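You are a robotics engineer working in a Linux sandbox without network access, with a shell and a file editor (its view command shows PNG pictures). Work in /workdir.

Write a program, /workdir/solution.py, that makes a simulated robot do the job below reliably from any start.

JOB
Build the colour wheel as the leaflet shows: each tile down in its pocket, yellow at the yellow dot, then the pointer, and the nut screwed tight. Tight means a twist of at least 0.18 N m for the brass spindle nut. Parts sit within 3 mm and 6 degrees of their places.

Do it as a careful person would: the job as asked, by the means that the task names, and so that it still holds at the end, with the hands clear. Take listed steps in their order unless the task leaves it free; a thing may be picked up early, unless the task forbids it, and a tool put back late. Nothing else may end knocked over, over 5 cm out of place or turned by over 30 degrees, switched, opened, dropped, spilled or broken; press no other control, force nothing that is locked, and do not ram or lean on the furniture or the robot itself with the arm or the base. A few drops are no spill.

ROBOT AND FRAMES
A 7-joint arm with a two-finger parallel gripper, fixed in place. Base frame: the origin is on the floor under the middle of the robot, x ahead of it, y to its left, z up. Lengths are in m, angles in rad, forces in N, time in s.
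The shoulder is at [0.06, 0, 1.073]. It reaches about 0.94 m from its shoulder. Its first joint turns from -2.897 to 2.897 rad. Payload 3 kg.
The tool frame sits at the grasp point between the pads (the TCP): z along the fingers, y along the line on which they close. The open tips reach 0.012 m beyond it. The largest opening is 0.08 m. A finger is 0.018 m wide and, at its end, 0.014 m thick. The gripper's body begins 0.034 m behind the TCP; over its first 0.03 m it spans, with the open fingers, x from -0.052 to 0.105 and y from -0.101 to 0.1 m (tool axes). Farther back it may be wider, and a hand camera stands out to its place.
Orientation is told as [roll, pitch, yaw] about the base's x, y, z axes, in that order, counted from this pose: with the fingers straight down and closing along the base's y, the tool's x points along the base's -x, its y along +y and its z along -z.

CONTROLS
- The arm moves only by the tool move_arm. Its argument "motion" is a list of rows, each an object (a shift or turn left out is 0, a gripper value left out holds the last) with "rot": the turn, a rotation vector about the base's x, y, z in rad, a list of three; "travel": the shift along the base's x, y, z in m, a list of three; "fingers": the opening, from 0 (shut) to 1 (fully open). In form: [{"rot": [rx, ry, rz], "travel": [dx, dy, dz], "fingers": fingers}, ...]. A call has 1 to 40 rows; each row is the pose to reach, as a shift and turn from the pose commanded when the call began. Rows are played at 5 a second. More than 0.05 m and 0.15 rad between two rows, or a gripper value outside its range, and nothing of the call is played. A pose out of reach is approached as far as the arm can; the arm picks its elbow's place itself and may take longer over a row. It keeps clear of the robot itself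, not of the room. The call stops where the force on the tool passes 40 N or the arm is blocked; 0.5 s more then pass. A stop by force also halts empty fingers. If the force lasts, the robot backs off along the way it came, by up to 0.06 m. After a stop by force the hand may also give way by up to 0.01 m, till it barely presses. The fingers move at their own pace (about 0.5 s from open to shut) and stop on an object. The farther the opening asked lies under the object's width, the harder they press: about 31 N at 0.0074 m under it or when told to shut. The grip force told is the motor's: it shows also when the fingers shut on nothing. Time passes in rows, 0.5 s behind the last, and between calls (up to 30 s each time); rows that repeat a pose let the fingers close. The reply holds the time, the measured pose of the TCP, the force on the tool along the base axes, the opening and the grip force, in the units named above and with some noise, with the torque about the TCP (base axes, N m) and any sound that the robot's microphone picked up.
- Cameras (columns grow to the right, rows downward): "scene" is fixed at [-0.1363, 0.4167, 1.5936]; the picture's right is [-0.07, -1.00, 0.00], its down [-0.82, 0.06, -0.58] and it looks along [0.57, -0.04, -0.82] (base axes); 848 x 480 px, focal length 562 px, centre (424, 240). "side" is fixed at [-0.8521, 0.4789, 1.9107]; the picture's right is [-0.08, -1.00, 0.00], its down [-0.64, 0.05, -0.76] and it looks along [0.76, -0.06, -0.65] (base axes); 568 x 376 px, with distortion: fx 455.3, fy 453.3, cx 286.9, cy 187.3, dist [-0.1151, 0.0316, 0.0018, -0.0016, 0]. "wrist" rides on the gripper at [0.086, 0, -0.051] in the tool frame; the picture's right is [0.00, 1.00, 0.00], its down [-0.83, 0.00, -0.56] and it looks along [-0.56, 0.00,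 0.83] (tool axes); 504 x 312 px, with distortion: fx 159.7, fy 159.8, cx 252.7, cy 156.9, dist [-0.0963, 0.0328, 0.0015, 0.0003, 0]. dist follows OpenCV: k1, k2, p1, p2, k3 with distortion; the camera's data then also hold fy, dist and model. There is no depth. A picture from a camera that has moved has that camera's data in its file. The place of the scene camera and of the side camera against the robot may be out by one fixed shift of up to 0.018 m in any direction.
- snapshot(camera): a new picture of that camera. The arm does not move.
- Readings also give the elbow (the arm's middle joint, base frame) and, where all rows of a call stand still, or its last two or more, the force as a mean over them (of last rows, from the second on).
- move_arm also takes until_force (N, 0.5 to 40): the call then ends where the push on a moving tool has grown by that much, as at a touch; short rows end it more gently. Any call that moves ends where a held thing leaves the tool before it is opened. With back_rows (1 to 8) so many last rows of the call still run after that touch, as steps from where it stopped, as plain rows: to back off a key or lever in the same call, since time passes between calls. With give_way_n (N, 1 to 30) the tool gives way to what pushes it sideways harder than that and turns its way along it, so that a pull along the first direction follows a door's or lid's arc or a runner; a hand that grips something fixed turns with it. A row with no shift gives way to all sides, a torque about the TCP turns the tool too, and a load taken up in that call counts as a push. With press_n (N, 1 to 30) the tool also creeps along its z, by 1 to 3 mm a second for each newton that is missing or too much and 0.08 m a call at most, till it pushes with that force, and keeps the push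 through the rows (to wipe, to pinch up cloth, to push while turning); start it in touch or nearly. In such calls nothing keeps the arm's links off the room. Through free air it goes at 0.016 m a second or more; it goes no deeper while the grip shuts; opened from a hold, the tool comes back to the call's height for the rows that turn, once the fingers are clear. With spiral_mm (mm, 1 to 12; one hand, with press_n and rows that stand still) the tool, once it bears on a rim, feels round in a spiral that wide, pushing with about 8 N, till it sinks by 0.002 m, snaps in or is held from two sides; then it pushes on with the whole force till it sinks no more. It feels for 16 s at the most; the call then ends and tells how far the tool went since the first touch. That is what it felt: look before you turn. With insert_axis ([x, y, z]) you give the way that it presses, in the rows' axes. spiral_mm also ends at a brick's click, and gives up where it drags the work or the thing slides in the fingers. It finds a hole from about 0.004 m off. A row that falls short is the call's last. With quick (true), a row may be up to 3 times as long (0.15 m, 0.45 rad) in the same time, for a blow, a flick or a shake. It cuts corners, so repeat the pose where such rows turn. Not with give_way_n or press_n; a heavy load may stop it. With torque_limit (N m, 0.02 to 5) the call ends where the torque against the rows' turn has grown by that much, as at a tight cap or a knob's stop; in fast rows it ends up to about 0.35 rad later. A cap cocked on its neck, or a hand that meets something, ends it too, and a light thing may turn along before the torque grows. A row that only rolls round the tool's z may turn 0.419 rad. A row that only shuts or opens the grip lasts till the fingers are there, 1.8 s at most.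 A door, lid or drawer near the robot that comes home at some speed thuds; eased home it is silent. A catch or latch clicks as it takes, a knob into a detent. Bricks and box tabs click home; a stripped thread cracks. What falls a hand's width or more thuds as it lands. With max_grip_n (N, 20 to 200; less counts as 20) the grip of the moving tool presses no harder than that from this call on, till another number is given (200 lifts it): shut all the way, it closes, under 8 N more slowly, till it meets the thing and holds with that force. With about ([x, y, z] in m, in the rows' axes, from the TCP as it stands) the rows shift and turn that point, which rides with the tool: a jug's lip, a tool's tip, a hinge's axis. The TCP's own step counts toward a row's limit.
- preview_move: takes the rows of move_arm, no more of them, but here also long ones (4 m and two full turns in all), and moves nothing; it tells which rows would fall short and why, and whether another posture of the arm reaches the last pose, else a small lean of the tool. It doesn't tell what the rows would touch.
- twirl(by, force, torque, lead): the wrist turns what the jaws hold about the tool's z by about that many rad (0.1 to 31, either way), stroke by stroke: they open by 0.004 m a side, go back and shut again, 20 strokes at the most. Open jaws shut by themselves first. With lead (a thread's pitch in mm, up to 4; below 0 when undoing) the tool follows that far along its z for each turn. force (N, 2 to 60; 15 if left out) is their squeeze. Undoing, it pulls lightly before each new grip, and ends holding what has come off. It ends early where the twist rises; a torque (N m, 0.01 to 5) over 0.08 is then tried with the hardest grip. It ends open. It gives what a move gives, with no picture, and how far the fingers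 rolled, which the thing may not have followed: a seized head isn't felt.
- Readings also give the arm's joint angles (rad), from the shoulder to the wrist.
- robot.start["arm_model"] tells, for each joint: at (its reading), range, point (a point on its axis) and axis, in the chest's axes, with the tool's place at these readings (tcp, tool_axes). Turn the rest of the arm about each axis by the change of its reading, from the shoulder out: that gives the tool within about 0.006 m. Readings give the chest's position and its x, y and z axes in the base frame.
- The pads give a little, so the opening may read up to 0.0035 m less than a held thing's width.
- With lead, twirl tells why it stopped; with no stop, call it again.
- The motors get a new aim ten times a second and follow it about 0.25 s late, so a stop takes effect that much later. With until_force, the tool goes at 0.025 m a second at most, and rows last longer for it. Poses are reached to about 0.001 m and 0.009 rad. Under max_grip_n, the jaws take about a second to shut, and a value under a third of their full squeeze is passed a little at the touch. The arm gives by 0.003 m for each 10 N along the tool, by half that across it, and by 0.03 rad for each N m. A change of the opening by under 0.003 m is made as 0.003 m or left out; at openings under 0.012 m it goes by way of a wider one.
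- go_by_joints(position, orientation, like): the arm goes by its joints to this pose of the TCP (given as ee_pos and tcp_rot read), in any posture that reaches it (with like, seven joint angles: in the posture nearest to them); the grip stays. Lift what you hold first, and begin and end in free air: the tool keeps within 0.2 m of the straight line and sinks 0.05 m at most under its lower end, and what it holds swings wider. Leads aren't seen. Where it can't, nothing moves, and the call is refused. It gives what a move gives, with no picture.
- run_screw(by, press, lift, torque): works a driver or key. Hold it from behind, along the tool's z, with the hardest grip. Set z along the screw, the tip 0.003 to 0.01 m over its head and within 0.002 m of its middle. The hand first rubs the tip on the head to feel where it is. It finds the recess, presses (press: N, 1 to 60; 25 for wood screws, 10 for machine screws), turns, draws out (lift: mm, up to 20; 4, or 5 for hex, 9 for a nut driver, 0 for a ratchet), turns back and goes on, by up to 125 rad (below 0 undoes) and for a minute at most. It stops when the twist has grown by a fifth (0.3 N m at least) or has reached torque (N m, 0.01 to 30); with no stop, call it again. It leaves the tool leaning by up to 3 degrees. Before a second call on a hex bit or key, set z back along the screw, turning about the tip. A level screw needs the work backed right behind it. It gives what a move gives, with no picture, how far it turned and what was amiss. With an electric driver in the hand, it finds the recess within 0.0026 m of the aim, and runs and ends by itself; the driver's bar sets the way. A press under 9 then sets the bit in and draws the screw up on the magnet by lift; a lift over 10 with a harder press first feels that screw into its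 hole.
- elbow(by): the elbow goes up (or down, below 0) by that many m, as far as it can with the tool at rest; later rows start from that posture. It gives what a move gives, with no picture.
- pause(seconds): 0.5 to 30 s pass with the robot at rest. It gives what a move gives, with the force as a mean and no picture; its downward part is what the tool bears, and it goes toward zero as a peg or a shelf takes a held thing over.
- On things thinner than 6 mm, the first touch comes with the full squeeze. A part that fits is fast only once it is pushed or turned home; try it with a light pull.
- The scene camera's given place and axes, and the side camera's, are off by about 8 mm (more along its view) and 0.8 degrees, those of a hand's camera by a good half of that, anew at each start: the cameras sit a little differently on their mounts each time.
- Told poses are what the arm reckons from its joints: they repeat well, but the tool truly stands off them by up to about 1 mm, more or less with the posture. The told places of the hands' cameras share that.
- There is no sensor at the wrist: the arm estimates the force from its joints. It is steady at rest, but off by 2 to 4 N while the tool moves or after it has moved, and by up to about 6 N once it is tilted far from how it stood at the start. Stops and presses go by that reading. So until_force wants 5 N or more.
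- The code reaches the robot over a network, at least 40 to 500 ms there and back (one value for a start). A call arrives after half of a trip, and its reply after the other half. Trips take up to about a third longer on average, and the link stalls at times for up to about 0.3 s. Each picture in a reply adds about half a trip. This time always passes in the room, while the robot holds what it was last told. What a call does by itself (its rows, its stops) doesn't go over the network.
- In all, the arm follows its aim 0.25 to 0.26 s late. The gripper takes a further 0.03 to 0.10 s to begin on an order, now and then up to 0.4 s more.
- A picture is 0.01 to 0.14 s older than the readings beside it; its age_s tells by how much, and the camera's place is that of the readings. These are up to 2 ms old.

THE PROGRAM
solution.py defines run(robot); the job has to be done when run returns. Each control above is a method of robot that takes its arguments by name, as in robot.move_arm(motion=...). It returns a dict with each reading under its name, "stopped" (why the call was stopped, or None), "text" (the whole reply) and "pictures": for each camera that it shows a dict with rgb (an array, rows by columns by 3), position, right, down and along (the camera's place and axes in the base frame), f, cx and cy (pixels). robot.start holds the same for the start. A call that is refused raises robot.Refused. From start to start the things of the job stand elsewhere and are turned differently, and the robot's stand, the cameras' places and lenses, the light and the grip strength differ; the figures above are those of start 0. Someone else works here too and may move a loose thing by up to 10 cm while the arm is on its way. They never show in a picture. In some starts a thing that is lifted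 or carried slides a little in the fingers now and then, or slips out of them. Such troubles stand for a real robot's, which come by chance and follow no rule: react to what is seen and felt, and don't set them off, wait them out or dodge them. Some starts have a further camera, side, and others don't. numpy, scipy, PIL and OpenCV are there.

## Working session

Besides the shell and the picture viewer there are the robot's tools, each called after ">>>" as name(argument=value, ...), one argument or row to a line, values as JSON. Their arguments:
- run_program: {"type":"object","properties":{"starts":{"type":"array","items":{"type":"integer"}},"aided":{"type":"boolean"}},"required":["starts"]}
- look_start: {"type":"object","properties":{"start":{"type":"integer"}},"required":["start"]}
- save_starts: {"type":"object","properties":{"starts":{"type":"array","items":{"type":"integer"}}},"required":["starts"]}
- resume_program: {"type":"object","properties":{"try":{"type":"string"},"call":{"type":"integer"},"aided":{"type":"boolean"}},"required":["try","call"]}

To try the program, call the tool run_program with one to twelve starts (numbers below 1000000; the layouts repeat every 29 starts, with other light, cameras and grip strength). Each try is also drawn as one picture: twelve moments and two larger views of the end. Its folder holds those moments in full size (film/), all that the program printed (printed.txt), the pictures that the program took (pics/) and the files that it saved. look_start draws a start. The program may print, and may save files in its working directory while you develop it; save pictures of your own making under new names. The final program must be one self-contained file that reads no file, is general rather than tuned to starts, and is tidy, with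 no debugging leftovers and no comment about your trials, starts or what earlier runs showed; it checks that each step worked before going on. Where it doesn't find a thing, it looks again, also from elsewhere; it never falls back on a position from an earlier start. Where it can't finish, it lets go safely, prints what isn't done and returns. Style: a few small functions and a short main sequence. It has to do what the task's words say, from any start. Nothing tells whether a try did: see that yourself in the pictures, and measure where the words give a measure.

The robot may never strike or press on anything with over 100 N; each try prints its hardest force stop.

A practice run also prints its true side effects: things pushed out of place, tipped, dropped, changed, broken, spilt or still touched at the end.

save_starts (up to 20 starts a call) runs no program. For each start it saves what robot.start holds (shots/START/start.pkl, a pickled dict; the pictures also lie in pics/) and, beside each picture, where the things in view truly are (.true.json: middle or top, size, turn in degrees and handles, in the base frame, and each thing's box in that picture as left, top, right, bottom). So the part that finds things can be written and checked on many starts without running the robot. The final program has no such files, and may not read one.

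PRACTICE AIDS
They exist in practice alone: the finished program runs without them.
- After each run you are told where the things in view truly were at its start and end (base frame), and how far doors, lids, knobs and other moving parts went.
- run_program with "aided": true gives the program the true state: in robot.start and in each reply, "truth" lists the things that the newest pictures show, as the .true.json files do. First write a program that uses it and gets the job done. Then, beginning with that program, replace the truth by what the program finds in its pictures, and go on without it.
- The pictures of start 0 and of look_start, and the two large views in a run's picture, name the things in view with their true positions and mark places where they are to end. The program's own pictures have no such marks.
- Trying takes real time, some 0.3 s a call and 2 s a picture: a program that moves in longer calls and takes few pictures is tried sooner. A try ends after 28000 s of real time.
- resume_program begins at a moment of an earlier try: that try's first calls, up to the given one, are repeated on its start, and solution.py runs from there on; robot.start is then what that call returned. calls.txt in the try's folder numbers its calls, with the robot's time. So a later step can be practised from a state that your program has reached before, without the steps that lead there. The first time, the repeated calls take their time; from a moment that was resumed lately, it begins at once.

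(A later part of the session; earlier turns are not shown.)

>>> run_program(
  starts=[2,3,4,5,6,8],
)

```text
start 2: the program ran to its end; ended at 745 s after 468 calls; force stops 0; side effects: none; picture: runs/015_start2/film.png
truly, at the start (base frame, m): yellow ring tile middle [0.374, 0.303, 0.754], turned -78.0 degrees; amber ring tile middle [0.565, 0.307, 0.754], turned -55.0 degrees; orange ring tile middle [0.297, 0.253, 0.754], turned -45.0 degrees; vermilion ring tile middle [0.493, 0.283, 0.754], turned -51.0 degrees; red ring tile middle [0.607, 0.537, 0.754], turned 116.0 degrees; magenta ring tile middle [0.441, 0.23, 0.754], turned -47.0 degrees; violet ring tile middle [0.389, 0.452, 0.754], turned 97.0 degrees; indigo ring tile middle [0.392, 0.173, 0.754], turned 29.0 degrees; blue ring tile middle [0.509, 0.46, 0.754], turned -170.0 degrees; teal ring tile middle [0.311, 0.392, 0.754], turned 113.0 degrees; green ring tile middle [0.208, 0.369, 0.754], turned -6.0 degrees; lime ring tile middle [0.456, 0.36, 0.754], turned -43.0 degrees; yellow kite tile middle [0.726, -0.027, 0.754], turned -26.0 degrees; orange triangle tile middle [0.864, -0.106, 0.754], turned -42.0 degrees; red kite tile middle [0.814, 0.018, 0.754], turned -40.0 degrees; violet triangle tile middle [0.765, -0.221, 0.754], turned 137.0 degrees
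truly, at the end (base frame, m): yellow ring tile middle [0.68, 0.185, 0.776], turned -45.0 degrees; amber ring tile middle [0.704, 0.143, 0.776], turned -76.0 degrees; orange ring tile middle [0.704, 0.096, 0.776], turned -105.0 degrees; vermilion ring tile middle [0.68, 0.054, 0.776], turned -135.0 degrees; red ring tile middle [0.639, 0.03, 0.776], turned -165.0 degrees; magenta ring tile middle [0.591, 0.03, 0.776], turned 165.0 degrees; violet ring tile middle [0.549, 0.054, 0.776], turned 135.0 degrees; indigo ring tile middle [0.526, 0.096, 0.776], turned 103.0 degrees; blue ring tile middle [0.526, 0.143, 0.776], turned 75.0 degrees; teal ring tile middle [0.55, 0.185, 0.776], turned 45.0 degrees; green ring tile middle [0.591, 0.209, 0.776], turned 15.0 degrees; lime ring tile middle [0.64, 0.209, 0.776], turned -15.0 degrees; yellow kite tile middle [0.64, 0.145, 0.776], turned -45.0 degrees; orange triangle tile middle [0.667, 0.106, 0.776], turned -105.0 degrees; red kite tile middle [0.624, 0.085, 0.776], turned -165.0 degrees; violet triangle tile middle [0.578, 0.082, 0.776], turned 135.0 degrees
the red ring tile is no longer where it was; trying again
the pointer is no longer where it was; trying again
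the pointer is no longer where it was; trying again
the pointer is no longer where it was; trying again
the pointer is no longer where it was; trying again
the pointer is no longer where it was; trying again

start 3: the program ran to its end; ended at 1210 s after 583 calls; force stops 0; side effects: none; picture: runs/015_start3/film.png
truly, at the start (base frame, m): yellow ring tile middle [0.284, 0.454, 0.754], turned -55.0 degrees; amber ring tile middle [0.45, 0.499, 0.754], turned -45.0 degrees; orange ring tile middle [0.22, 0.419, 0.754], turned -53.0 degrees; vermilion ring tile middle [0.363, 0.483, 0.754], turned 37.0 degrees; red ring tile middle [0.442, 0.735, 0.754], turned 4.0 degrees; magenta ring tile middle [0.338, 0.373, 0.754], turned -64.0 degrees; violet ring tile middle [0.31, 0.657, 0.754], turned 104.0 degrees; indigo ring tile middle [0.286, 0.317, 0.754], turned 18.0 degrees; blue ring tile middle [0.487, 0.666, 0.754], turned 42.0 degrees; teal ring tile middle [0.213, 0.519, 0.754], turned -51.0 degrees; green ring tile middle [0.133, 0.49, 0.754], turned -157.0 degrees; lime ring tile middle [0.301, 0.549, 0.754], turned 123.0 degrees; yellow kite tile middle [0.631, 0.14, 0.754], turned -62.0 degrees; orange triangle tile middle [0.783, 0.079, 0.754], turned 29.0 degrees; red kite tile middle [0.714, 0.184, 0.754], turned -38.0 degrees; violet triangle tile middle [0.604, -0.001, 0.754], turned 86.0 degrees
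truly, at the end (base frame, m): yellow ring tile middle [0.572, 0.359, 0.776], turned -44.0 degrees; amber ring tile middle [0.597, 0.318, 0.776], turned -74.0 degrees; orange ring tile middle [0.597, 0.271, 0.776], turned -104.0 degrees; vermilion ring tile middle [0.575, 0.23, 0.776], turned -134.0 degrees; red ring tile middle [0.533, 0.205, 0.776], turned -164.0 degrees; magenta ring tile middle [0.487, 0.204, 0.776], turned 166.0 degrees; violet ring tile middle [0.444, 0.227, 0.776], turned 136.0 degrees; indigo ring tile middle [0.42, 0.268, 0.776], turned 106.0 degrees; blue ring tile middle [0.419, 0.315, 0.776], turned 76.0 degrees; teal ring tile middle [0.441, 0.357, 0.776], turned 46.0 degrees; green ring tile middle [0.483, 0.381, 0.776], turned 16.0 degrees; lime ring tile middle [0.53, 0.383, 0.776], turned -13.0 degrees; yellow kite tile middle [0.533, 0.319, 0.776], turned -44.0 degrees; orange triangle tile middle [0.56, 0.28, 0.776], turned -104.0 degrees; red kite tile middle [0.519, 0.259, 0.776], turned -164.0 degrees; violet triangle tile middle [0.472, 0.255, 0.776], turned 136.0 degrees
the red ring tile is no longer where it was; trying again
the amber ring tile does not seem to sit right; trying again
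the hand met something on its way down to the pointer; trying again
the hand met something on its way down to the pointer; trying again
the hand met something on its way down to the pointer; trying again
the hand met something on its way down to the pointer; trying again
the hand met something on its way down to the pointer; trying again

start 4: the program ran to its end; ended at 908 s after 557 calls; force stops 0; side effects: none; picture: runs/015_start4/film.png
truly, at the start (base frame, m): yellow ring tile middle [0.562, 0.239, 0.754], turned -76.0 degrees; amber ring tile middle [0.716, 0.163, 0.754], turned -71.0 degrees; orange ring tile middle [0.494, 0.233, 0.754], turned 4.0 degrees; vermilion ring tile middle [0.652, 0.119, 0.754], turned -96.0 degrees; red ring tile middle [0.89, 0.306, 0.754], turned -151.0 degrees; magenta ring tile middle [0.573, 0.155, 0.754], turned 91.0 degrees; violet ring tile middle [0.716, 0.348, 0.754], turned 71.0 degrees; indigo ring tile middle [0.498, 0.146, 0.754], turned -89.0 degrees; blue ring tile middle [0.755, 0.266, 0.754], turned -126.0 degrees; teal ring tile middle [0.603, 0.33, 0.754], turned 144.0 degrees; green ring tile middle [0.477, 0.317, 0.754], turned 87.0 degrees; lime ring tile middle [0.688, 0.266, 0.754], turned -93.0 degrees; yellow kite tile middle [0.571, -0.23, 0.754], turned -80.0 degrees; orange triangle tile middle [0.631, -0.401, 0.754], turned 73.0 degrees; red kite tile middle [0.692, -0.238, 0.754], turned -69.0 degrees; violet triangle tile middle [0.521, -0.437, 0.754], turned 177.0 degrees
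truly, at the end (base frame, m): yellow ring tile middle [0.71, -0.048, 0.776], turned -89.0 degrees; amber ring tile middle [0.698, -0.095, 0.776], turned -120.0 degrees; orange ring tile middle [0.664, -0.128, 0.776], turned -149.0 degrees; vermilion ring tile middle [0.619, -0.142, 0.776], turned -179.0 degrees; red ring tile middle [0.573, -0.13, 0.776], turned 151.0 degrees; magenta ring tile middle [0.539, -0.097, 0.776], turned 121.0 degrees; violet ring tile middle [0.525, -0.051, 0.776], turned 91.0 degrees; indigo ring tile middle [0.537, -0.005, 0.776], turned 60.0 degrees; blue ring tile middle [0.57, 0.03, 0.776], turned 31.0 degrees; teal ring tile middle [0.616, 0.043, 0.776], turned 1.0 degrees; green ring tile middle [0.662, 0.031, 0.776], turned -29.0 degrees; lime ring tile middle [0.695, -0.002, 0.776], turned -59.0 degrees; yellow kite tile middle [0.654, -0.049, 0.776], turned -89.0 degrees; orange triangle tile middle [0.644, -0.094, 0.776], turned -149.0 degrees; red kite tile middle [0.6, -0.081, 0.776], turned 151.0 degrees; violet triangle tile middle [0.565, -0.05, 0.776], turned 91.0 degrees
the arm did not get there (stopped in row 1: the held thing left the tool; the commanded pose is now the measured one); trying again
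the red ring tile is no longer where it was; trying again
the teal ring tile has shifted in the fingers; trying again
the pointer is no longer where it was; trying again
the pointer is no longer where it was; trying again
the pointer is no longer where it was; trying again
the pointer is no longer where it was; trying again
the pointer is no longer where it was; trying again

start 5: the program ran to its end; ended at 1045 s after 551 calls; force stops 0; side effects: none; picture: runs/015_start5/film.png
truly, at the start (base frame, m): yellow ring tile middle [0.546, 0.119, 0.754], turned -115.0 degrees; amber ring tile middle [0.616, 0.015, 0.754], turned -88.0 degrees; orange ring tile middle [0.44, 0.114, 0.754], turned 45.0 degrees; vermilion ring tile middle [0.549, 0.036, 0.754], turned -95.0 degrees; red ring tile middle [0.79, 0.135, 0.754], turned 57.0 degrees; magenta ring tile middle [0.468, 0.028, 0.754], turned -156.0 degrees; violet ring tile middle [0.657, 0.322, 0.754], turned 95.0 degrees; indigo ring tile middle [0.383, 0.044, 0.754], turned -4.0 degrees; blue ring tile middle [0.638, 0.126, 0.754], turned -110.0 degrees; teal ring tile middle [0.433, 0.218, 0.754], turned 69.0 degrees; green ring tile middle [0.491, 0.313, 0.754], turned 179.0 degrees; lime ring tile middle [0.641, 0.217, 0.754], turned 158.0 degrees; yellow kite tile middle [0.496, -0.326, 0.754], turned 10.0 degrees; orange triangle tile middle [0.59, -0.48, 0.754], turned -109.0 degrees; red kite tile middle [0.583, -0.338, 0.754], turned -82.0 degrees; violet triangle tile middle [0.39, -0.439, 0.754], turned 82.0 degrees
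truly, at the end (base frame, m): yellow ring tile middle [0.61, -0.151, 0.776], turned -89.0 degrees; amber ring tile middle [0.597, -0.198, 0.776], turned -120.0 degrees; orange ring tile middle [0.564, -0.231, 0.776], turned -150.0 degrees; vermilion ring tile middle [0.518, -0.244, 0.776], turned 180.0 degrees; red ring tile middle [0.471, -0.231, 0.776], turned 150.0 degrees; magenta ring tile middle [0.438, -0.198, 0.776], turned 119.0 degrees; violet ring tile middle [0.425, -0.152, 0.776], turned 90.0 degrees; indigo ring tile middle [0.437, -0.106, 0.776], turned 60.0 degrees; blue ring tile middle [0.471, -0.072, 0.776], turned 30.0 degrees; teal ring tile middle [0.517, -0.059, 0.776], turned 0.0 degrees; green ring tile middle [0.563, -0.071, 0.776], turned -30.0 degrees; lime ring tile middle [0.597, -0.105, 0.776], turned -60.0 degrees; yellow kite tile middle [0.553, -0.152, 0.776], turned -90.0 degrees; orange triangle tile middle [0.544, -0.198, 0.776], turned -149.0 degrees; red kite tile middle [0.5, -0.183, 0.776], turned 150.0 degrees; violet triangle tile middle [0.464, -0.151, 0.776], turned 90.0 degrees
the arm did not get there (stopped in row 2: the held thing left the tool; the commanded pose is now the measured one); trying again
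the yellow ring tile does not seem to sit right; trying again
the red ring tile is no longer where it was; trying again
the pointer is no longer where it was; trying again
the pointer is no longer where it was; trying again
the pointer is no longer where it was; trying again
the hand met something on its way down to the pointer; trying again
the pointer is no longer where it was; trying again

start 6: the program ran to its end; ended at 910 s after 469 calls; force stops 0; side effects: none; picture: runs/015_start6/film.png
truly, at the start (base frame, m): yellow ring tile middle [0.307, 0.501, 0.754], turned 43.0 degrees; amber ring tile middle [0.489, 0.518, 0.754], turned 119.0 degrees; orange ring tile middle [0.269, 0.443, 0.754], turned -36.0 degrees; vermilion ring tile middle [0.442, 0.473, 0.754], turned -46.0 degrees; red ring tile middle [0.346, 0.75, 0.754], turned 34.0 degrees; magenta ring tile middle [0.358, 0.45, 0.754], turned -43.0 degrees; violet ring tile middle [0.271, 0.65, 0.754], turned -157.0 degrees; indigo ring tile middle [0.335, 0.376, 0.754], turned -40.0 degrees; blue ring tile middle [0.481, 0.74, 0.754], turned -166.0 degrees; teal ring tile middle [0.204, 0.592, 0.754], turned -112.0 degrees; green ring tile middle [0.176, 0.506, 0.754], turned 112.0 degrees; lime ring tile middle [0.397, 0.599, 0.754], turned -21.0 degrees; yellow kite tile middle [0.665, 0.179, 0.754], turned -50.0 degrees; orange triangle tile middle [0.778, 0.106, 0.754], turned -59.0 degrees; red kite tile middle [0.758, 0.232, 0.754], turned -31.0 degrees; violet triangle tile middle [0.691, -0.027, 0.754], turned -169.0 degrees
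truly, at the end (base frame, m): yellow ring tile middle [0.608, 0.389, 0.776], turned -46.0 degrees; amber ring tile middle [0.631, 0.348, 0.776], turned -75.0 degrees; orange ring tile middle [0.631, 0.3, 0.776], turned -105.0 degrees; vermilion ring tile middle [0.607, 0.259, 0.776], turned -135.0 degrees; red ring tile middle [0.566, 0.235, 0.776], turned -165.0 degrees; magenta ring tile middle [0.518, 0.235, 0.776], turned 165.0 degrees; violet ring tile middle [0.477, 0.26, 0.776], turned 135.0 degrees; indigo ring tile middle [0.454, 0.301, 0.776], turned 105.0 degrees; blue ring tile middle [0.454, 0.348, 0.776], turned 75.0 degrees; teal ring tile middle [0.478, 0.389, 0.776], turned 45.0 degrees; green ring tile middle [0.519, 0.413, 0.776], turned 15.0 degrees; lime ring tile middle [0.567, 0.413, 0.776], turned -15.0 degrees; yellow kite tile middle [0.568, 0.349, 0.776], turned -46.0 degrees; orange triangle tile middle [0.594, 0.311, 0.776], turned -105.0 degrees; red kite tile middle [0.551, 0.29, 0.776], turned -165.0 degrees; violet triangle tile middle [0.505, 0.287, 0.776], turned 135.0 degrees
the violet triangle tile does not seem to sit right; trying again
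the pointer is no longer where it was; trying again
the pointer is no longer where it was; trying again
the pointer is no longer where it was; trying again
the pointer is no longer where it was; trying again
the pointer is no longer where it was; trying again

start 8: the program ran to its end; ended at 586 s after 241 calls; force stops 0; side effects: none; picture: runs/015_start8/film.png
truly, at the start (base frame, m): yellow ring tile middle [0.233, 0.585, 0.754], turned -53.0 degrees; amber ring tile middle [0.415, 0.605, 0.754], turned -45.0 degrees; orange ring tile middle [0.187, 0.517, 0.754], turned -57.0 degrees; vermilion ring tile middle [0.382, 0.545, 0.754], turned -129.0 degrees; red ring tile middle [0.287, 0.788, 0.754], turned 49.0 degrees; magenta ring tile middle [0.32, 0.501, 0.754], turned -50.0 degrees; violet ring tile middle [0.211, 0.715, 0.754], turned -126.0 degrees; indigo ring tile middle [0.259, 0.438, 0.754], turned 103.0 degrees; blue ring tile middle [0.391, 0.71, 0.754], turned 72.0 degrees; teal ring tile middle [0.16, 0.648, 0.754], turned -90.0 degrees; green ring tile middle [0.046, 0.609, 0.754], turned 41.0 degrees; lime ring tile middle [0.275, 0.645, 0.754], turned -24.0 degrees; yellow kite tile middle [0.566, 0.235, 0.754], turned 169.0 degrees; orange triangle tile middle [0.707, 0.213, 0.754], turned -57.0 degrees; red kite tile middle [0.637, 0.31, 0.754], turned -54.0 degrees; violet triangle tile middle [0.623, 0.061, 0.754], turned -37.0 degrees
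truly, at the end (base frame, m): yellow ring tile middle [0.233, 0.585, 0.754], turned -53.0 degrees; amber ring tile middle [0.415, 0.605, 0.754], turned -45.0 degrees; orange ring tile middle [0.187, 0.517, 0.754], turned -57.0 degrees; vermilion ring tile middle [0.382, 0.545, 0.754], turned -129.0 degrees; red ring tile middle [0.287, 0.788, 0.754], turned 49.0 degrees; magenta ring tile middle [0.32, 0.501, 0.754], turned -50.0 degrees; violet ring tile middle [0.211, 0.715, 0.754], turned -126.0 degrees; indigo ring tile middle [0.259, 0.438, 0.754], turned 103.0 degrees; blue ring tile middle [0.391, 0.71, 0.754], turned 72.0 degrees; teal ring tile middle [0.16, 0.648, 0.754], turned -90.0 degrees; green ring tile middle [0.046, 0.609, 0.754], turned 41.0 degrees; lime ring tile middle [0.275, 0.645, 0.754], turned -24.0 degrees; yellow kite tile middle [0.555, 0.238, 0.754], turned 171.0 degrees; orange triangle tile middle [0.707, 0.213, 0.754], turned -57.0 degrees; red kite tile middle [0.483, 0.368, 0.776], turned -165.0 degrees; violet triangle tile middle [0.623, 0.061, 0.754], turned -37.0 degrees
the yellow kite tile is no longer where it was; trying again
the yellow kite tile is no longer where it was; trying again
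the arm did not get there (stopped in row 14: the held thing left the tool; the commanded pose is now the measured one); trying again
the yellow kite tile is no longer where it was; trying again
the yellow kite tile is no longer where it was; trying again
the yellow kite tile is no longer where it was; trying again
```

```bash
cd /workdir; ls; wc -l src/*.py; cat src/a_geometry.py src/b_vision.py
```

```text
cal0.npy
cal1.npy
cal_0.pkl
cal_21.pkl
cal_22.pkl
cal_26.pkl
dev.py
ed.py
edge.py
exp1.py
exp2.py
exp3.py
exp_head.py
final.py
frames.pkl
geo.py
lg.sh
lib.py
mk.sh
o1.txt
o2.txt
pics
room21.pkl
runs
sheet.py
shots
sm.sh
solution.py
src
start0
t1.py
t10.py
t11.py
t12.py
t13.py
t14.py
t15.py
t16.py
t17.py
t18.py
t19.py
t2.py
t20.py
t21.py
t22.py
t23.py
t24.py
t25.py
t26.py
t27.py
t28.py
t29.py
t3.py
t30.py
t31.py
t32.py
t33.py
t4.py
t5.py
t6.py
t7.py
t8.py
t9.py
v
  233 src/a_geometry.py
  240 src/b_vision.py
  171 src/c_arm.py
  207 src/d_bench.py
  134 src/e_plan.py
  240 src/f_work.py
   46 src/z_debug.py
 1271 total
"""Builds the colour wheel: kites, triangles, ring tiles, then the pointer and the nut.

Things are found by matching their outlines in the pictures and are then measured by fitting
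their edges. Poses are 4x4 matrices. A stance is the tool's [x, y, z, roll, pitch, yaw], with
the yaw unwrapped so that it also tells how far the wrist is wound.
"""
import itertools
from dataclasses import dataclass

import cv2
import numpy as np
from scipy.ndimage import binary_erosion, label
from scipy.optimize import linear_sum_assignment
from scipy.spatial import Delaunay, cKDTree
from scipy.spatial.transform import Rotation

MM = 0.001
DEG = np.pi / 180
UP = np.array([0.0, 0.0, 1.0])
BENCH_HEIGHT = 0.74  # a first guess only: the hand camera measures it


class Trouble(Exception):
    """A step did not work out."""


# ---------------------------------------------------------------- geometry

def frame(x=0.0, y=0.0, z=0.0, roll=0.0, pitch=0.0, yaw=0.0):
    pose = np.eye(4)
    pose[:3, :3] = Rotation.from_euler("xyz", [roll, pitch, yaw]).as_matrix()
    pose[:3, 3] = x, y, z
    return pose


def apply(pose, points):
    return points @ pose[:3, :3].T + pose[:3, 3]


def inverse(pose):
    return np.linalg.inv(pose)


def heading(pose):
    return np.arctan2(pose[1, 0], pose[0, 0])


def tilt(pose):
    return np.arccos(np.clip(pose[2, 2], -1, 1))


def wrap(angle, period=2 * np.pi):
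    return (angle + period / 2) % period - period / 2


def distance(a, b):
    """The horizontal distance between two poses."""
    return np.linalg.norm(a[:2, 3] - b[:2, 3])


def unit(vectors):
    return vectors / (np.linalg.norm(vectors, axis=-1, keepdims=True) + 1e-12)


def turned(outline, angle):
    return outline @ frame(yaw=angle)[:2, :2].T


def polygon(radius, sides=24, phase=0.0):
    angles = phase + np.arange(sides) * 2 * np.pi / sides
    return radius * np.c_[np.cos(angles), np.sin(angles)]


def mirrored(*corners_mm):
    """The anticlockwise outline whose left half has these corners."""
    half = np.array(corners_mm, float) * MM
    return np.r_[half * [1, -1], half[::-1][half[::-1, 1] > 0]]


def side_lines(outline):
    """Outward normals and offsets of the sides of an anticlockwise outline."""
    along = np.roll(outline, -1, 0) - outline
    normals = unit(np.c_[along[:, 1], -along[:, 0]])
    return normals, (normals * outline).sum(1)


def inset(outline, margin):
    normals, offsets = side_lines(outline)
    return np.array([np.linalg.solve(normals[[i - 1, i]], offsets[[i - 1, i]] - margin)
                     for i in range(len(outline))])


def rim(outline, z, rise=0.0, wall=False, spacing=2 * MM):
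    """Edge samples round an outline: rows of point, face normal, face height and wall flag.

    The face runs `rise` up from the edge. A wall is a pocket's side: it looks inward and is dark.
    """
    rows = []
    for start, end, normal in zip(outline, np.roll(outline, -1, 0), side_lines(outline)[0]):
        count = max(1, int(np.linalg.norm(end - start) / spacing) - 1)
        for share in np.arange(1, count + 1) / (count + 1):
            rows.append([*(start + share * (end - start)), z, *(-normal if wall else normal), 0, rise, wall])
    return np.array(rows)


class Prism:
    """An upright convex solid."""

    def __init__(self, outline, low, high):
        self.outline, self.low, self.high = outline, low, high
        normals, offsets = side_lines(outline)
        self.normals = np.r_[np.c_[normals, np.zeros(len(outline))], [UP, -UP]]
        self.offsets = np.r_[offsets, high, -low]

    def edges(self):
        height = self.high - self.low
        return np.r_[rim(self.outline, self.high, -height), rim(self.outline, self.low, height)]

    def corners(self):
        return np.array([[x, y, z] for x, y in self.outline for z in (self.low, self.high)])

    def hides(self, points, eye, margin=-0.05 * MM):
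        """Which lines of sight from the points to the eye pass through the solid."""
        room = self.offsets + margin - points @ self.normals.T
        rate = (eye - points) @ self.normals.T + 1e-12
        enter = np.where(rate < 0, room / rate, 0).max(1)
        leave = np.where(rate > 0, room / rate, 1).min(1)
        return np.maximum(enter, 0) < leave


# ---------------------------------------------------------------- the kit

TILE_TOP, KNOB_TOP, TILE_PLAY = 12 * MM, 27.8 * MM, 0.7 * MM
TRAY_RADIUS, TRAY_TOP, POCKET_FLOOR = 120.7 * MM, 29.2 * MM, 22.2 * MM
SPINDLE_SHOULDER, SPINDLE_TOP = 53.6 * MM, 81 * MM
HUB_TOP, NUT_TOP, THREAD_LENGTH, THREAD_PITCH_MM = 16.6 * MM, 15.6 * MM, 7.3 * MM, 1.25

# Each pocket as it lies along the tray's x axis, and how far out its tile's knob stands.
POCKETS = {"kite": (mirrored((9.4, 13.4), (18.3, 28.8), (62.6, 3.2)), 30.3 * MM),
           "triangle": (mirrored((36.9, 45.6), (43.0, 45.6), (69.4, 0)), 48.5 * MM),
           "ring": (mirrored((72.4, 17.9), (109.0, 27.7), (112.1, 9.7)), 93.3 * MM)}

# Colour: its hue, and its place on the wheel in degrees anticlockwise from the yellow dot.
COLOURS = {"yellow": (57, 0), "lime": (84, 30), "green": (135, 60), "teal": (182, 90),
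           "blue": (215, 120), "indigo": (243, 150), "violet": (273, 180), "magenta": (322, 210),
           "red": (355, 240), "vermilion": (8, 270), "orange": (23, 300), "amber": (41, 330)}
BRASS_HUE = 42
PRIMARIES, SECONDARIES = ("yellow", "red", "blue"), ("orange", "violet", "green")
TERTIARIES = ("amber", "vermilion", "magenta", "indigo", "teal", "lime")


@dataclass(eq=False)
class Shape:
    """A kind of thing, with its origin on the bench under its knob or hole."""
    kind: str
    solids: list
    edges: np.ndarray
    key: np.ndarray  # the edge samples at one height by which it is recognised from above
    symmetry: int = 1
    flats: int = 0  # the faces of what the fingers hold; 0 if that is round
    grip_width: float = 0.0
    grip_height: float = KNOB_TOP

    def corners(self):
        return np.vstack([solid.corners() for solid in self.solids])


def tile_shape(kind, square_knob=False):
    pocket, knob_radius = POCKETS[kind]
    body = Prism(inset(pocket, TILE_PLAY) - [knob_radius, 0], 1.7 * MM, TILE_TOP)
    knob = Prism(polygon(8.4 * MM, 4, 45 * DEG) if square_knob else polygon(6.7 * MM, 16), TILE_TOP, KNOB_TOP)
    return Shape(kind, [body, knob], np.r_[body.edges(), knob.edges()], rim(body.outline, TILE_TOP),
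                 flats=4 if square_knob else 0, grip_width=(11.4 if square_knob else 12.7) * MM,
                 grip_height=(29 if kind == "kite" else 27) * MM)  # over a kite the hand has to clear the spindle


def pointer_shape():
    hub = Prism(polygon(10.9 * MM), 0, HUB_TOP)
    arm = mirrored((9.5, 5.9), (40, 5.9), (54.6, 0))
    arms = [Prism(turned(arm, k * 120 * DEG), 0.8 * MM, 3 * MM) for k in range(3)]
    key = np.vstack([rim(a.outline, a.high) for a in arms])
    key = key[np.hypot(key[:, 0], key[:, 1]) > 14 * MM]
    edges = np.vstack([hub.edges(), key, rim(polygon(4.3 * MM, 12), HUB_TOP)])
    return Shape("pointer", [hub, *arms], edges, key, 3, 0, 20.5 * MM, 18 * MM)


def nut_shape():
    body = Prism(polygon(15.05 * MM, 12, 15 * DEG), 4.7 * MM, NUT_TOP)
    hole = rim(polygon(4.1 * MM, 12), NUT_TOP)
    return Shape("nut", [body], np.r_[body.edges(), hole], np.r_[rim(body.outline, NUT_TOP), hole],
                 12, 12, 28.4 * MM, 17 * MM)


def tray_shape(open_pockets):
    """The tray with the walls of the given pockets, each a kind and an angle."""
    depth, outer = TRAY_TOP - POCKET_FLOOR, rim(polygon(TRAY_RADIUS, 120), TRAY_TOP, spacing=4 * MM)
    edges = [outer]
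    for kind, angle in open_pockets:
        outline = turned(POCKETS[kind][0], angle)
        edges += [rim(outline, TRAY_TOP, -depth, True, 4 * MM), rim(outline, POCKET_FLOOR, depth, True, 4 * MM)]
    edges = np.vstack(edges)
    spindle = [Prism(polygon(6.5 * MM, 12), TRAY_TOP, SPINDLE_SHOULDER),
               Prism(polygon(4 * MM, 12), SPINDLE_SHOULDER, SPINDLE_TOP)]
    return Shape("tray", spindle, edges, edges[edges[:, 2] == TRAY_TOP], 3)


@dataclass(eq=False)
class Part:
    name: str
    shape: Shape
    seat: np.ndarray  # where it belongs, in the tray's frame
    step: int  # the step of the leaflet that adds it
    hue: float = None
    pose: np.ndarray = None  # where it was last seen or felt
    lost: bool = True  # whether it has to be looked for
    seated: bool = False
    attempts: int = 0


def parts_list():
    """All parts, in the leaflet's order."""
    groups = [("kite", PRIMARIES), ("triangle", SECONDARIES),
              ("ring", PRIMARIES + SECONDARIES), ("ring", TERTIARIES)]
    parts = []
    for step, (kind, colours) in enumerate(groups):
        shape = tile_shape(kind, colours == TERTIARIES)
        for colour in colours:
            hue, angle = COLOURS[colour]
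            seat = frame(yaw=angle * DEG) @ frame(POCKETS[kind][1], 0, POCKET_FLOOR)
            parts.append(Part(f"{colour} {kind} tile", shape, seat, step, hue))
    return parts + [Part("pointer", pointer_shape(), frame(z=SPINDLE_SHOULDER), 4),
                    Part("nut", nut_shape(), frame(z=SPINDLE_SHOULDER + HUB_TOP), 5, BRASS_HUE)]


# ---------------------------------------------------------------- pictures

GAMMA = 2.2  # edges are located in linear light, where blur does not shift them
LOW_THING = 45 * MM  # the hand's body passes over things that are lower than this


class View:
    """One picture with its camera. `mount` corrects the told pose of that camera."""

    def __init__(self, picture, mount=np.eye(4), tool=None, opening=0.0):
        self.rgb, self.tool = picture["rgb"], tool
        self.focus = np.array([picture["f"], picture.get("fy", picture["f"])])
        self.centre = np.array([picture["cx"], picture["cy"]])
        self.lens = np.asarray(picture.get("dist", np.zeros(5)), float)
        self.told = np.eye(4)
        axes = np.c_[picture["right"], picture["down"], picture["along"]]
        self.told[:3, :3], self.told[:3, 3] = Rotation.from_matrix(axes).as_matrix(), picture["position"]
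        self.remount(mount)
        self.smooth = cv2.GaussianBlur(cv2.cvtColor(self.rgb.astype(np.float32), cv2.COLOR_RGB2YCrCb), (0, 0), 0.5)
        self.light = cv2.GaussianBlur((self.rgb.astype(np.float32) / 255) ** GAMMA, (0, 0), 0.5)
        self.opening = opening

    def remount(self, mount):
        self.pose = self.told @ mount
        self.eye = self.pose[:3, 3]
        self.unblocked = None

    def project(self, points):
        local = (points - self.eye) @ self.pose[:3, :3]
        depth = np.maximum(local[..., 2], 1e-4)
        x, y = np.clip(local[..., 0] / depth, -2.5, 2.5), np.clip(local[..., 1] / depth, -2.5, 2.5)
        k1, k2, p1, p2, k3 = self.lens
        r2 = x * x + y * y
        gain = 1 + r2 * (k1 + r2 * (k2 + r2 * k3))
        return self.centre + self.focus * np.stack([x * gain + 2 * p1 * x * y + p2 * (r2 + 2 * x * x),
                                                    y * gain + 2 * p2 * x * y + p1 * (r2 + 2 * y * y)], -1)

    def shows(self, pixels):
        """Which pixels lie in the picture and beside the fingers."""
        if self.unblocked is None:
            self.unblocked = np.pad(np.ones(np.subtract(self.rgb.shape[:2], 8), np.uint8), 4)
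            for piece in [] if self.tool is None else finger_pieces(self.opening):
                hull = cv2.convexHull(self.project(apply(self.tool, piece)).round().astype(np.int32))
                cv2.fillConvexPoly(self.unblocked, hull, 0)
            self.unblocked = cv2.erode(self.unblocked, np.ones((5, 5), np.uint8))
        index = np.clip(pixels.round().astype(int), 0, np.array(self.rgb.shape[1::-1]) - 1)
        return self.unblocked[index[..., 1], index[..., 0]] > 0


def finger_pieces(opening):
    """The corners of convex pieces that cover the hand, in the tool frame."""
    cuts = [(12, 9, 0, 14), (-8, 9, 0, 16), (-26, 11, 5, 27), (-40, 11, 0, 28)]  # z, half x, inner and outer y
    yield np.array(list(itertools.product((-24, 24), (-102, 102), (-33, -50)))) * MM
    for side, pair in itertools.product((-1, 1), zip(cuts, cuts[1:])):
        yield np.array([[x * MM, side * (opening / 2 + y * MM), z * MM]
                        for z, half, inner, outer in pair for x in (-half, half) for y in (inner, outer)])


def sample(image, pixels, method=cv2.INTER_LINEAR):
    pixels = pixels.astype(np.float32)
    return cv2.remap(image, pixels[..., 0], pixels[..., 1], method, borderMode=cv2.BORDER_REPLICATE)


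def in_sight(view, shape, pose, points, blockers=()):
    """Which of a thing's points are hidden neither by itself, the fingers nor the blockers."""
    world = apply(pose, points)
    clear = view.shows(view.project(world))
    for solid in shape.solids:
        clear &= ~solid.hides(points, apply(inverse(pose), view.eye))
    for other, other_pose in blockers:
        local = inverse(other_pose)
        for solid in other.solids:
            clear &= ~solid.hides(apply(local, world), apply(local, view.eye), 0.8 * MM)
    return clear


def find_edges(view, shape, pose, reach, blockers):
    """For the visible edge samples: their points, image normals, the picture's edges and their weights."""
    edges = shape.edges[in_sight(view, shape, pose, shape.edges[:, :3], blockers)]
    points, faces, rise, wall = edges[:, :3], edges[:, 3:6], edges[:, 6], edges[:, 7] > 0
    pixels = view.project(apply(pose, points))
    along = unit(view.project(apply(pose, points + 0.1 * MM * np.cross(UP, faces))) - pixels)
    normals = np.c_[-along[:, 1], along[:, 0]]
    width = ((view.project(apply(pose, points + rise[:, None] * UP)) - pixels) * normals).sum(1)
    facing = ((apply(inverse(pose), view.eye) - points) * faces).sum(1) > 0
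    thin = abs(width) < 2.5
    keep = np.where(wall, facing & ~thin, ~(facing & thin & (rise < 0)))
    if not keep.any():
        return points[keep], normals[keep], pixels[keep], width[keep]
    points, pixels, along, normals, width, wall = (a[keep] for a in (points, pixels, along, normals, width, wall))
    steps = np.arange(-reach - 1, reach + 1.01, 0.25)
    across = pixels[:, None] + steps[:, None] * normals[:, None]
    profile = sum(sample(view.light, across + k * along[:, None], cv2.INTER_CUBIC) for k in (-0.8, 0, 0.8)) / 3
    gain = 255 / GAMMA * (abs(profile.mean(1, keepdims=True)) + 0.005) ** (1 / GAMMA - 1)
    slope, steps = gain * (profile[:, 4:] - profile[:, :-4]), steps[3:-3]
    strength = np.where(wall[:, None], -slope.mean(2) * np.sign(width)[:, None], np.sqrt((slope ** 2).mean(2)))
    before, middle, after = strength[:, :-2], strength[:, 1:-1], strength[:, 2:]
    score = ((middle >= before) & (middle > after)) * middle * np.exp(-0.5 * (steps / reach) ** 2)
    best = np.arange(len(points)), score.argmax(1)
    bend = np.minimum(before[best] - 2 * middle[best] + after[best], -1e-6)
    offset = steps[best[1]] + np.clip(0.125 * (before[best] - after[best]) / bend, -0.25, 0.25)
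    return points, normals, pixels + offset[:, None] * normals, np.clip((score[best] - 2.5) / 6, 0, 1)


def fit(shape, pose, views, slack, reaches=(3, 2, 1.5, 1.2), blockers=(), pivot=None, mount_slack=None):
    """Moves a shape till its edges lie on the pictures' edges. Returns the pose and the share that agrees.

    `slack` is how far the pose may plausibly be off, as x, y, z, roll, pitch, yaw in its own frame
    or in that of `pivot`. With `mount_slack`, the camera's mount is fitted too and the views are corrected.
    """
    pivot = pose if pivot is None else pivot
    local, mount = inverse(pivot) @ pose, inverse(views[0].told) @ views[0].pose
    slack = np.r_[slack, np.zeros(6) if mount_slack is None else mount_slack]
    free, change = np.flatnonzero(slack), np.zeros(12)

    def misses(trial):
        moved = pivot @ frame(*trial[:6]) @ local
        if mount_slack is not None:
            remounted = mount @ frame(*trial[6:])
            for view in views:
                view.remount(remounted)
        return np.concatenate([((view.project(apply(moved, points)) - edge) * normals).sum(1)
                               for view, (points, normals, edge, _) in zip(views, seen)])

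    for reach in reaches:
        seen = [find_edges(view, shape, pivot @ frame(*change[:6]) @ local, reach, blockers) for view in views]
        found = np.concatenate([s[3] for s in seen])
        if np.count_nonzero(found) < 12:
            return pose, 0.0
        slopes = np.array([misses(change + 1e-5 * np.eye(12)[i]) for i in free]).T
        miss, step = misses(change), np.zeros(len(free))
        slopes = (slopes - miss[:, None]) / 1e-5
        for scale in reach * np.array([1, 0.6, 0.4, 0.3, 0.25, 0.25]):
            weights = found / (1 + ((miss + slopes @ step) / scale) ** 2) / (2 * scale) ** 2
            step = -np.linalg.solve((slopes.T * weights) @ slopes + np.diag(slack[free] ** -2.0),
                                    (slopes.T * weights) @ miss + change[free] / slack[free] ** 2)
        change[free] += step
        miss = misses(change)
    return pivot @ frame(*change[:6]) @ local, np.average((found > 0) & (abs(miss) < 0.6), weights=1 + found)


def square_grid(plane, half, cell, z=0.0):
    """Points on a square round a frame's z axis; rows run along its y and columns along its x."""
    x, y = np.meshgrid(*[np.arange(-half, half + cell / 2, cell)] * 2)
    return apply(plane, np.dstack([x, y, np.full_like(x, z)]))


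def edge_directions(views, grid):
    """The pictures' edges as they would lie on the grid, each as a vector at twice its angle."""
    total, weight = 0, 1e-6
    for view in views:
        pixels = view.project(grid)
        image = cv2.GaussianBlur(sample(view.smooth, pixels), (0, 0), 0.7)
        slope = cv2.Sobel(image, -1, 1, 0) + 1j * cv2.Sobel(image, -1, 0, 1)
        doubled = (slope ** 2).sum(2)
        sight = view.eye - grid
        worth = view.shows(pixels) * (sight[..., 2] / (sight ** 2).sum(2)) ** 3
        total, weight = total + worth * doubled / (abs(doubled) + 30 ** 2), weight + worth
    return total / weight


def match(shape, views, plane, half, cell=2 * MM, count=1, step=7.5 * DEG):
    """The `count` poses at which a shape standing on a plane best matches the edges, with their scores."""
    size = int(np.hypot(*shape.key[:, :2].T).max() / cell) + 2
    field = edge_directions(views, square_grid(plane, half + size * cell, cell, shape.key[0, 2]))
    parts = [np.ascontiguousarray(p, np.float32) for p in (field.real, field.imag)]
    best = best_yaw = 0
    for yaw in np.arange(0, 2 * np.pi / shape.symmetry - 1e-6, step):
        cells = (turned(shape.key[:, :2], yaw) / cell).round().astype(int) + size
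        kernel = np.zeros((2 * size + 1, 2 * size + 1), complex)
        np.add.at(kernel, (cells[:, 1], cells[:, 0]), ((shape.key[:, 3] + 1j * shape.key[:, 4]) * np.exp(1j * yaw)) ** 2)
        score = (cv2.filter2D(parts[0], -1, kernel.real) + cv2.filter2D(parts[1], -1, kernel.imag)) / len(cells)
        best_yaw, best = np.where(score > best, yaw, best_yaw), np.maximum(score, best)
    best, best_yaw, found = best[size:-size, size:-size].copy(), best_yaw[size:-size, size:-size], []
    for _ in range(count):
        row, column = map(int, np.unravel_index(best.argmax(), best.shape))
        found.append((plane @ frame(column * cell - half, row * cell - half, yaw=best_yaw[row, column]), best[row, column]))
        cv2.circle(best, (column, row), int(22 * MM / cell), 0, -1)
    return found


def colour_at(views, shape, pose, points):
    """Hue, saturation and value of some points of a thing, from the views with the least glare."""
    colours = []
    for view in views:
        clear = points[in_sight(view, shape, pose, points)]
        if len(clear) >= 4:
            colours.append(np.median(sample(view.rgb, view.project(apply(pose, clear))[None])[0], 0))
    if not colours:
        return np.zeros(3)
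    colours.sort(key=lambda rgb: rgb.min() / (rgb.max() + 1))
    rgb = np.median(colours[:(len(colours) + 1) // 2], 0)
    return cv2.cvtColor(np.float32([[rgb / 255]]), cv2.COLOR_RGB2HSV)[0, 0].astype(float)


def top_colour(views, shape, pose):
    body = shape.solids[0]
    return colour_at(views, shape, pose, rim(inset(body.outline, 3 * MM), body.high)[:, :3])


def stereo(first, second, bench, cell=2.5 * MM):
    """Points that stand above the bench, from two pictures taken at one height."""
    base = second.eye - first.eye
    grid = square_grid(frame(*first.eye[:2], bench, yaw=np.arctan2(base[1], base[0])), 0.7, cell)
    pixels = [view.project(grid) for view in (first, second)]
    shown = [view.shows(p).astype(np.uint8) for view, p in zip((first, second), pixels)]
    left, right = [np.pad(sample(view.rgb, p) * s[..., None], ((0, 0), (128, 32), (0, 0)))
                   for view, p, s in zip((first, second), pixels, shown)]
    matcher = cv2.StereoSGBM_create(-32, 160, 5, P1=300, P2=2400, disp12MaxDiff=1, uniquenessRatio=15,
                                    speckleWindowSize=30, speckleRange=2, mode=cv2.STEREO_SGBM_MODE_HH)
    shift = matcher.compute(left, right)[:, 128:-32] / 16
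    inner = [cv2.erode(s, np.ones((7, 7), np.uint8), borderValue=0) > 0 for s in shown]
    rows, columns = np.nonzero(inner[0] & (shift > 1))
    shift = shift[rows, columns]
    share = (shift * cell / (np.linalg.norm(base) + shift * cell))[:, None]
    points = grid[rows, columns] * (1 - share) + first.eye * share
    return points[inner[1][rows, np.maximum(columns - shift.round().astype(int), 0)] & (points[:, 2] > bench + 20 * MM)]


def standing_things(rows_of_views, bench):
    """The points above the bench on which several pairs of pictures agree."""
    clouds = [stereo(*pair, bench) for views in rows_of_views for pair in zip(views, views[1:])]
    points = np.vstack(clouds)
    votes = sum(np.isfinite(cKDTree(cloud).query(points, distance_upper_bound=5 * MM)[0]) for cloud in clouds)
    return points[votes >= np.where(points[:, 2] > bench + LOW_THING, 2, 3)]


def shell(points, bench, cell=6 * MM):
    """Points on the top and the sides of the solid that the given points and all below them form."""
    if not len(points):
        return points
    origin = np.r_[points[:, :2].min(0), bench]
    index = ((points - origin) / cell).round().astype(int)
    counts = np.zeros(index.max(0) + 1)
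    np.add.at(counts, tuple(index.T), 1)
    clusters = label(counts >= 2, np.ones((3, 3, 3)))[0]
    counts *= (clusters > 0) & (np.bincount(clusters.ravel())[clusters] >= 80)  # small clusters are mismatches
    solid = np.cumsum(counts[..., ::-1], 2)[..., ::-1] >= 4
    return origin + cell * np.argwhere(solid & ~binary_erosion(solid) & (np.arange(solid.shape[2]) * cell > 20 * MM))
```

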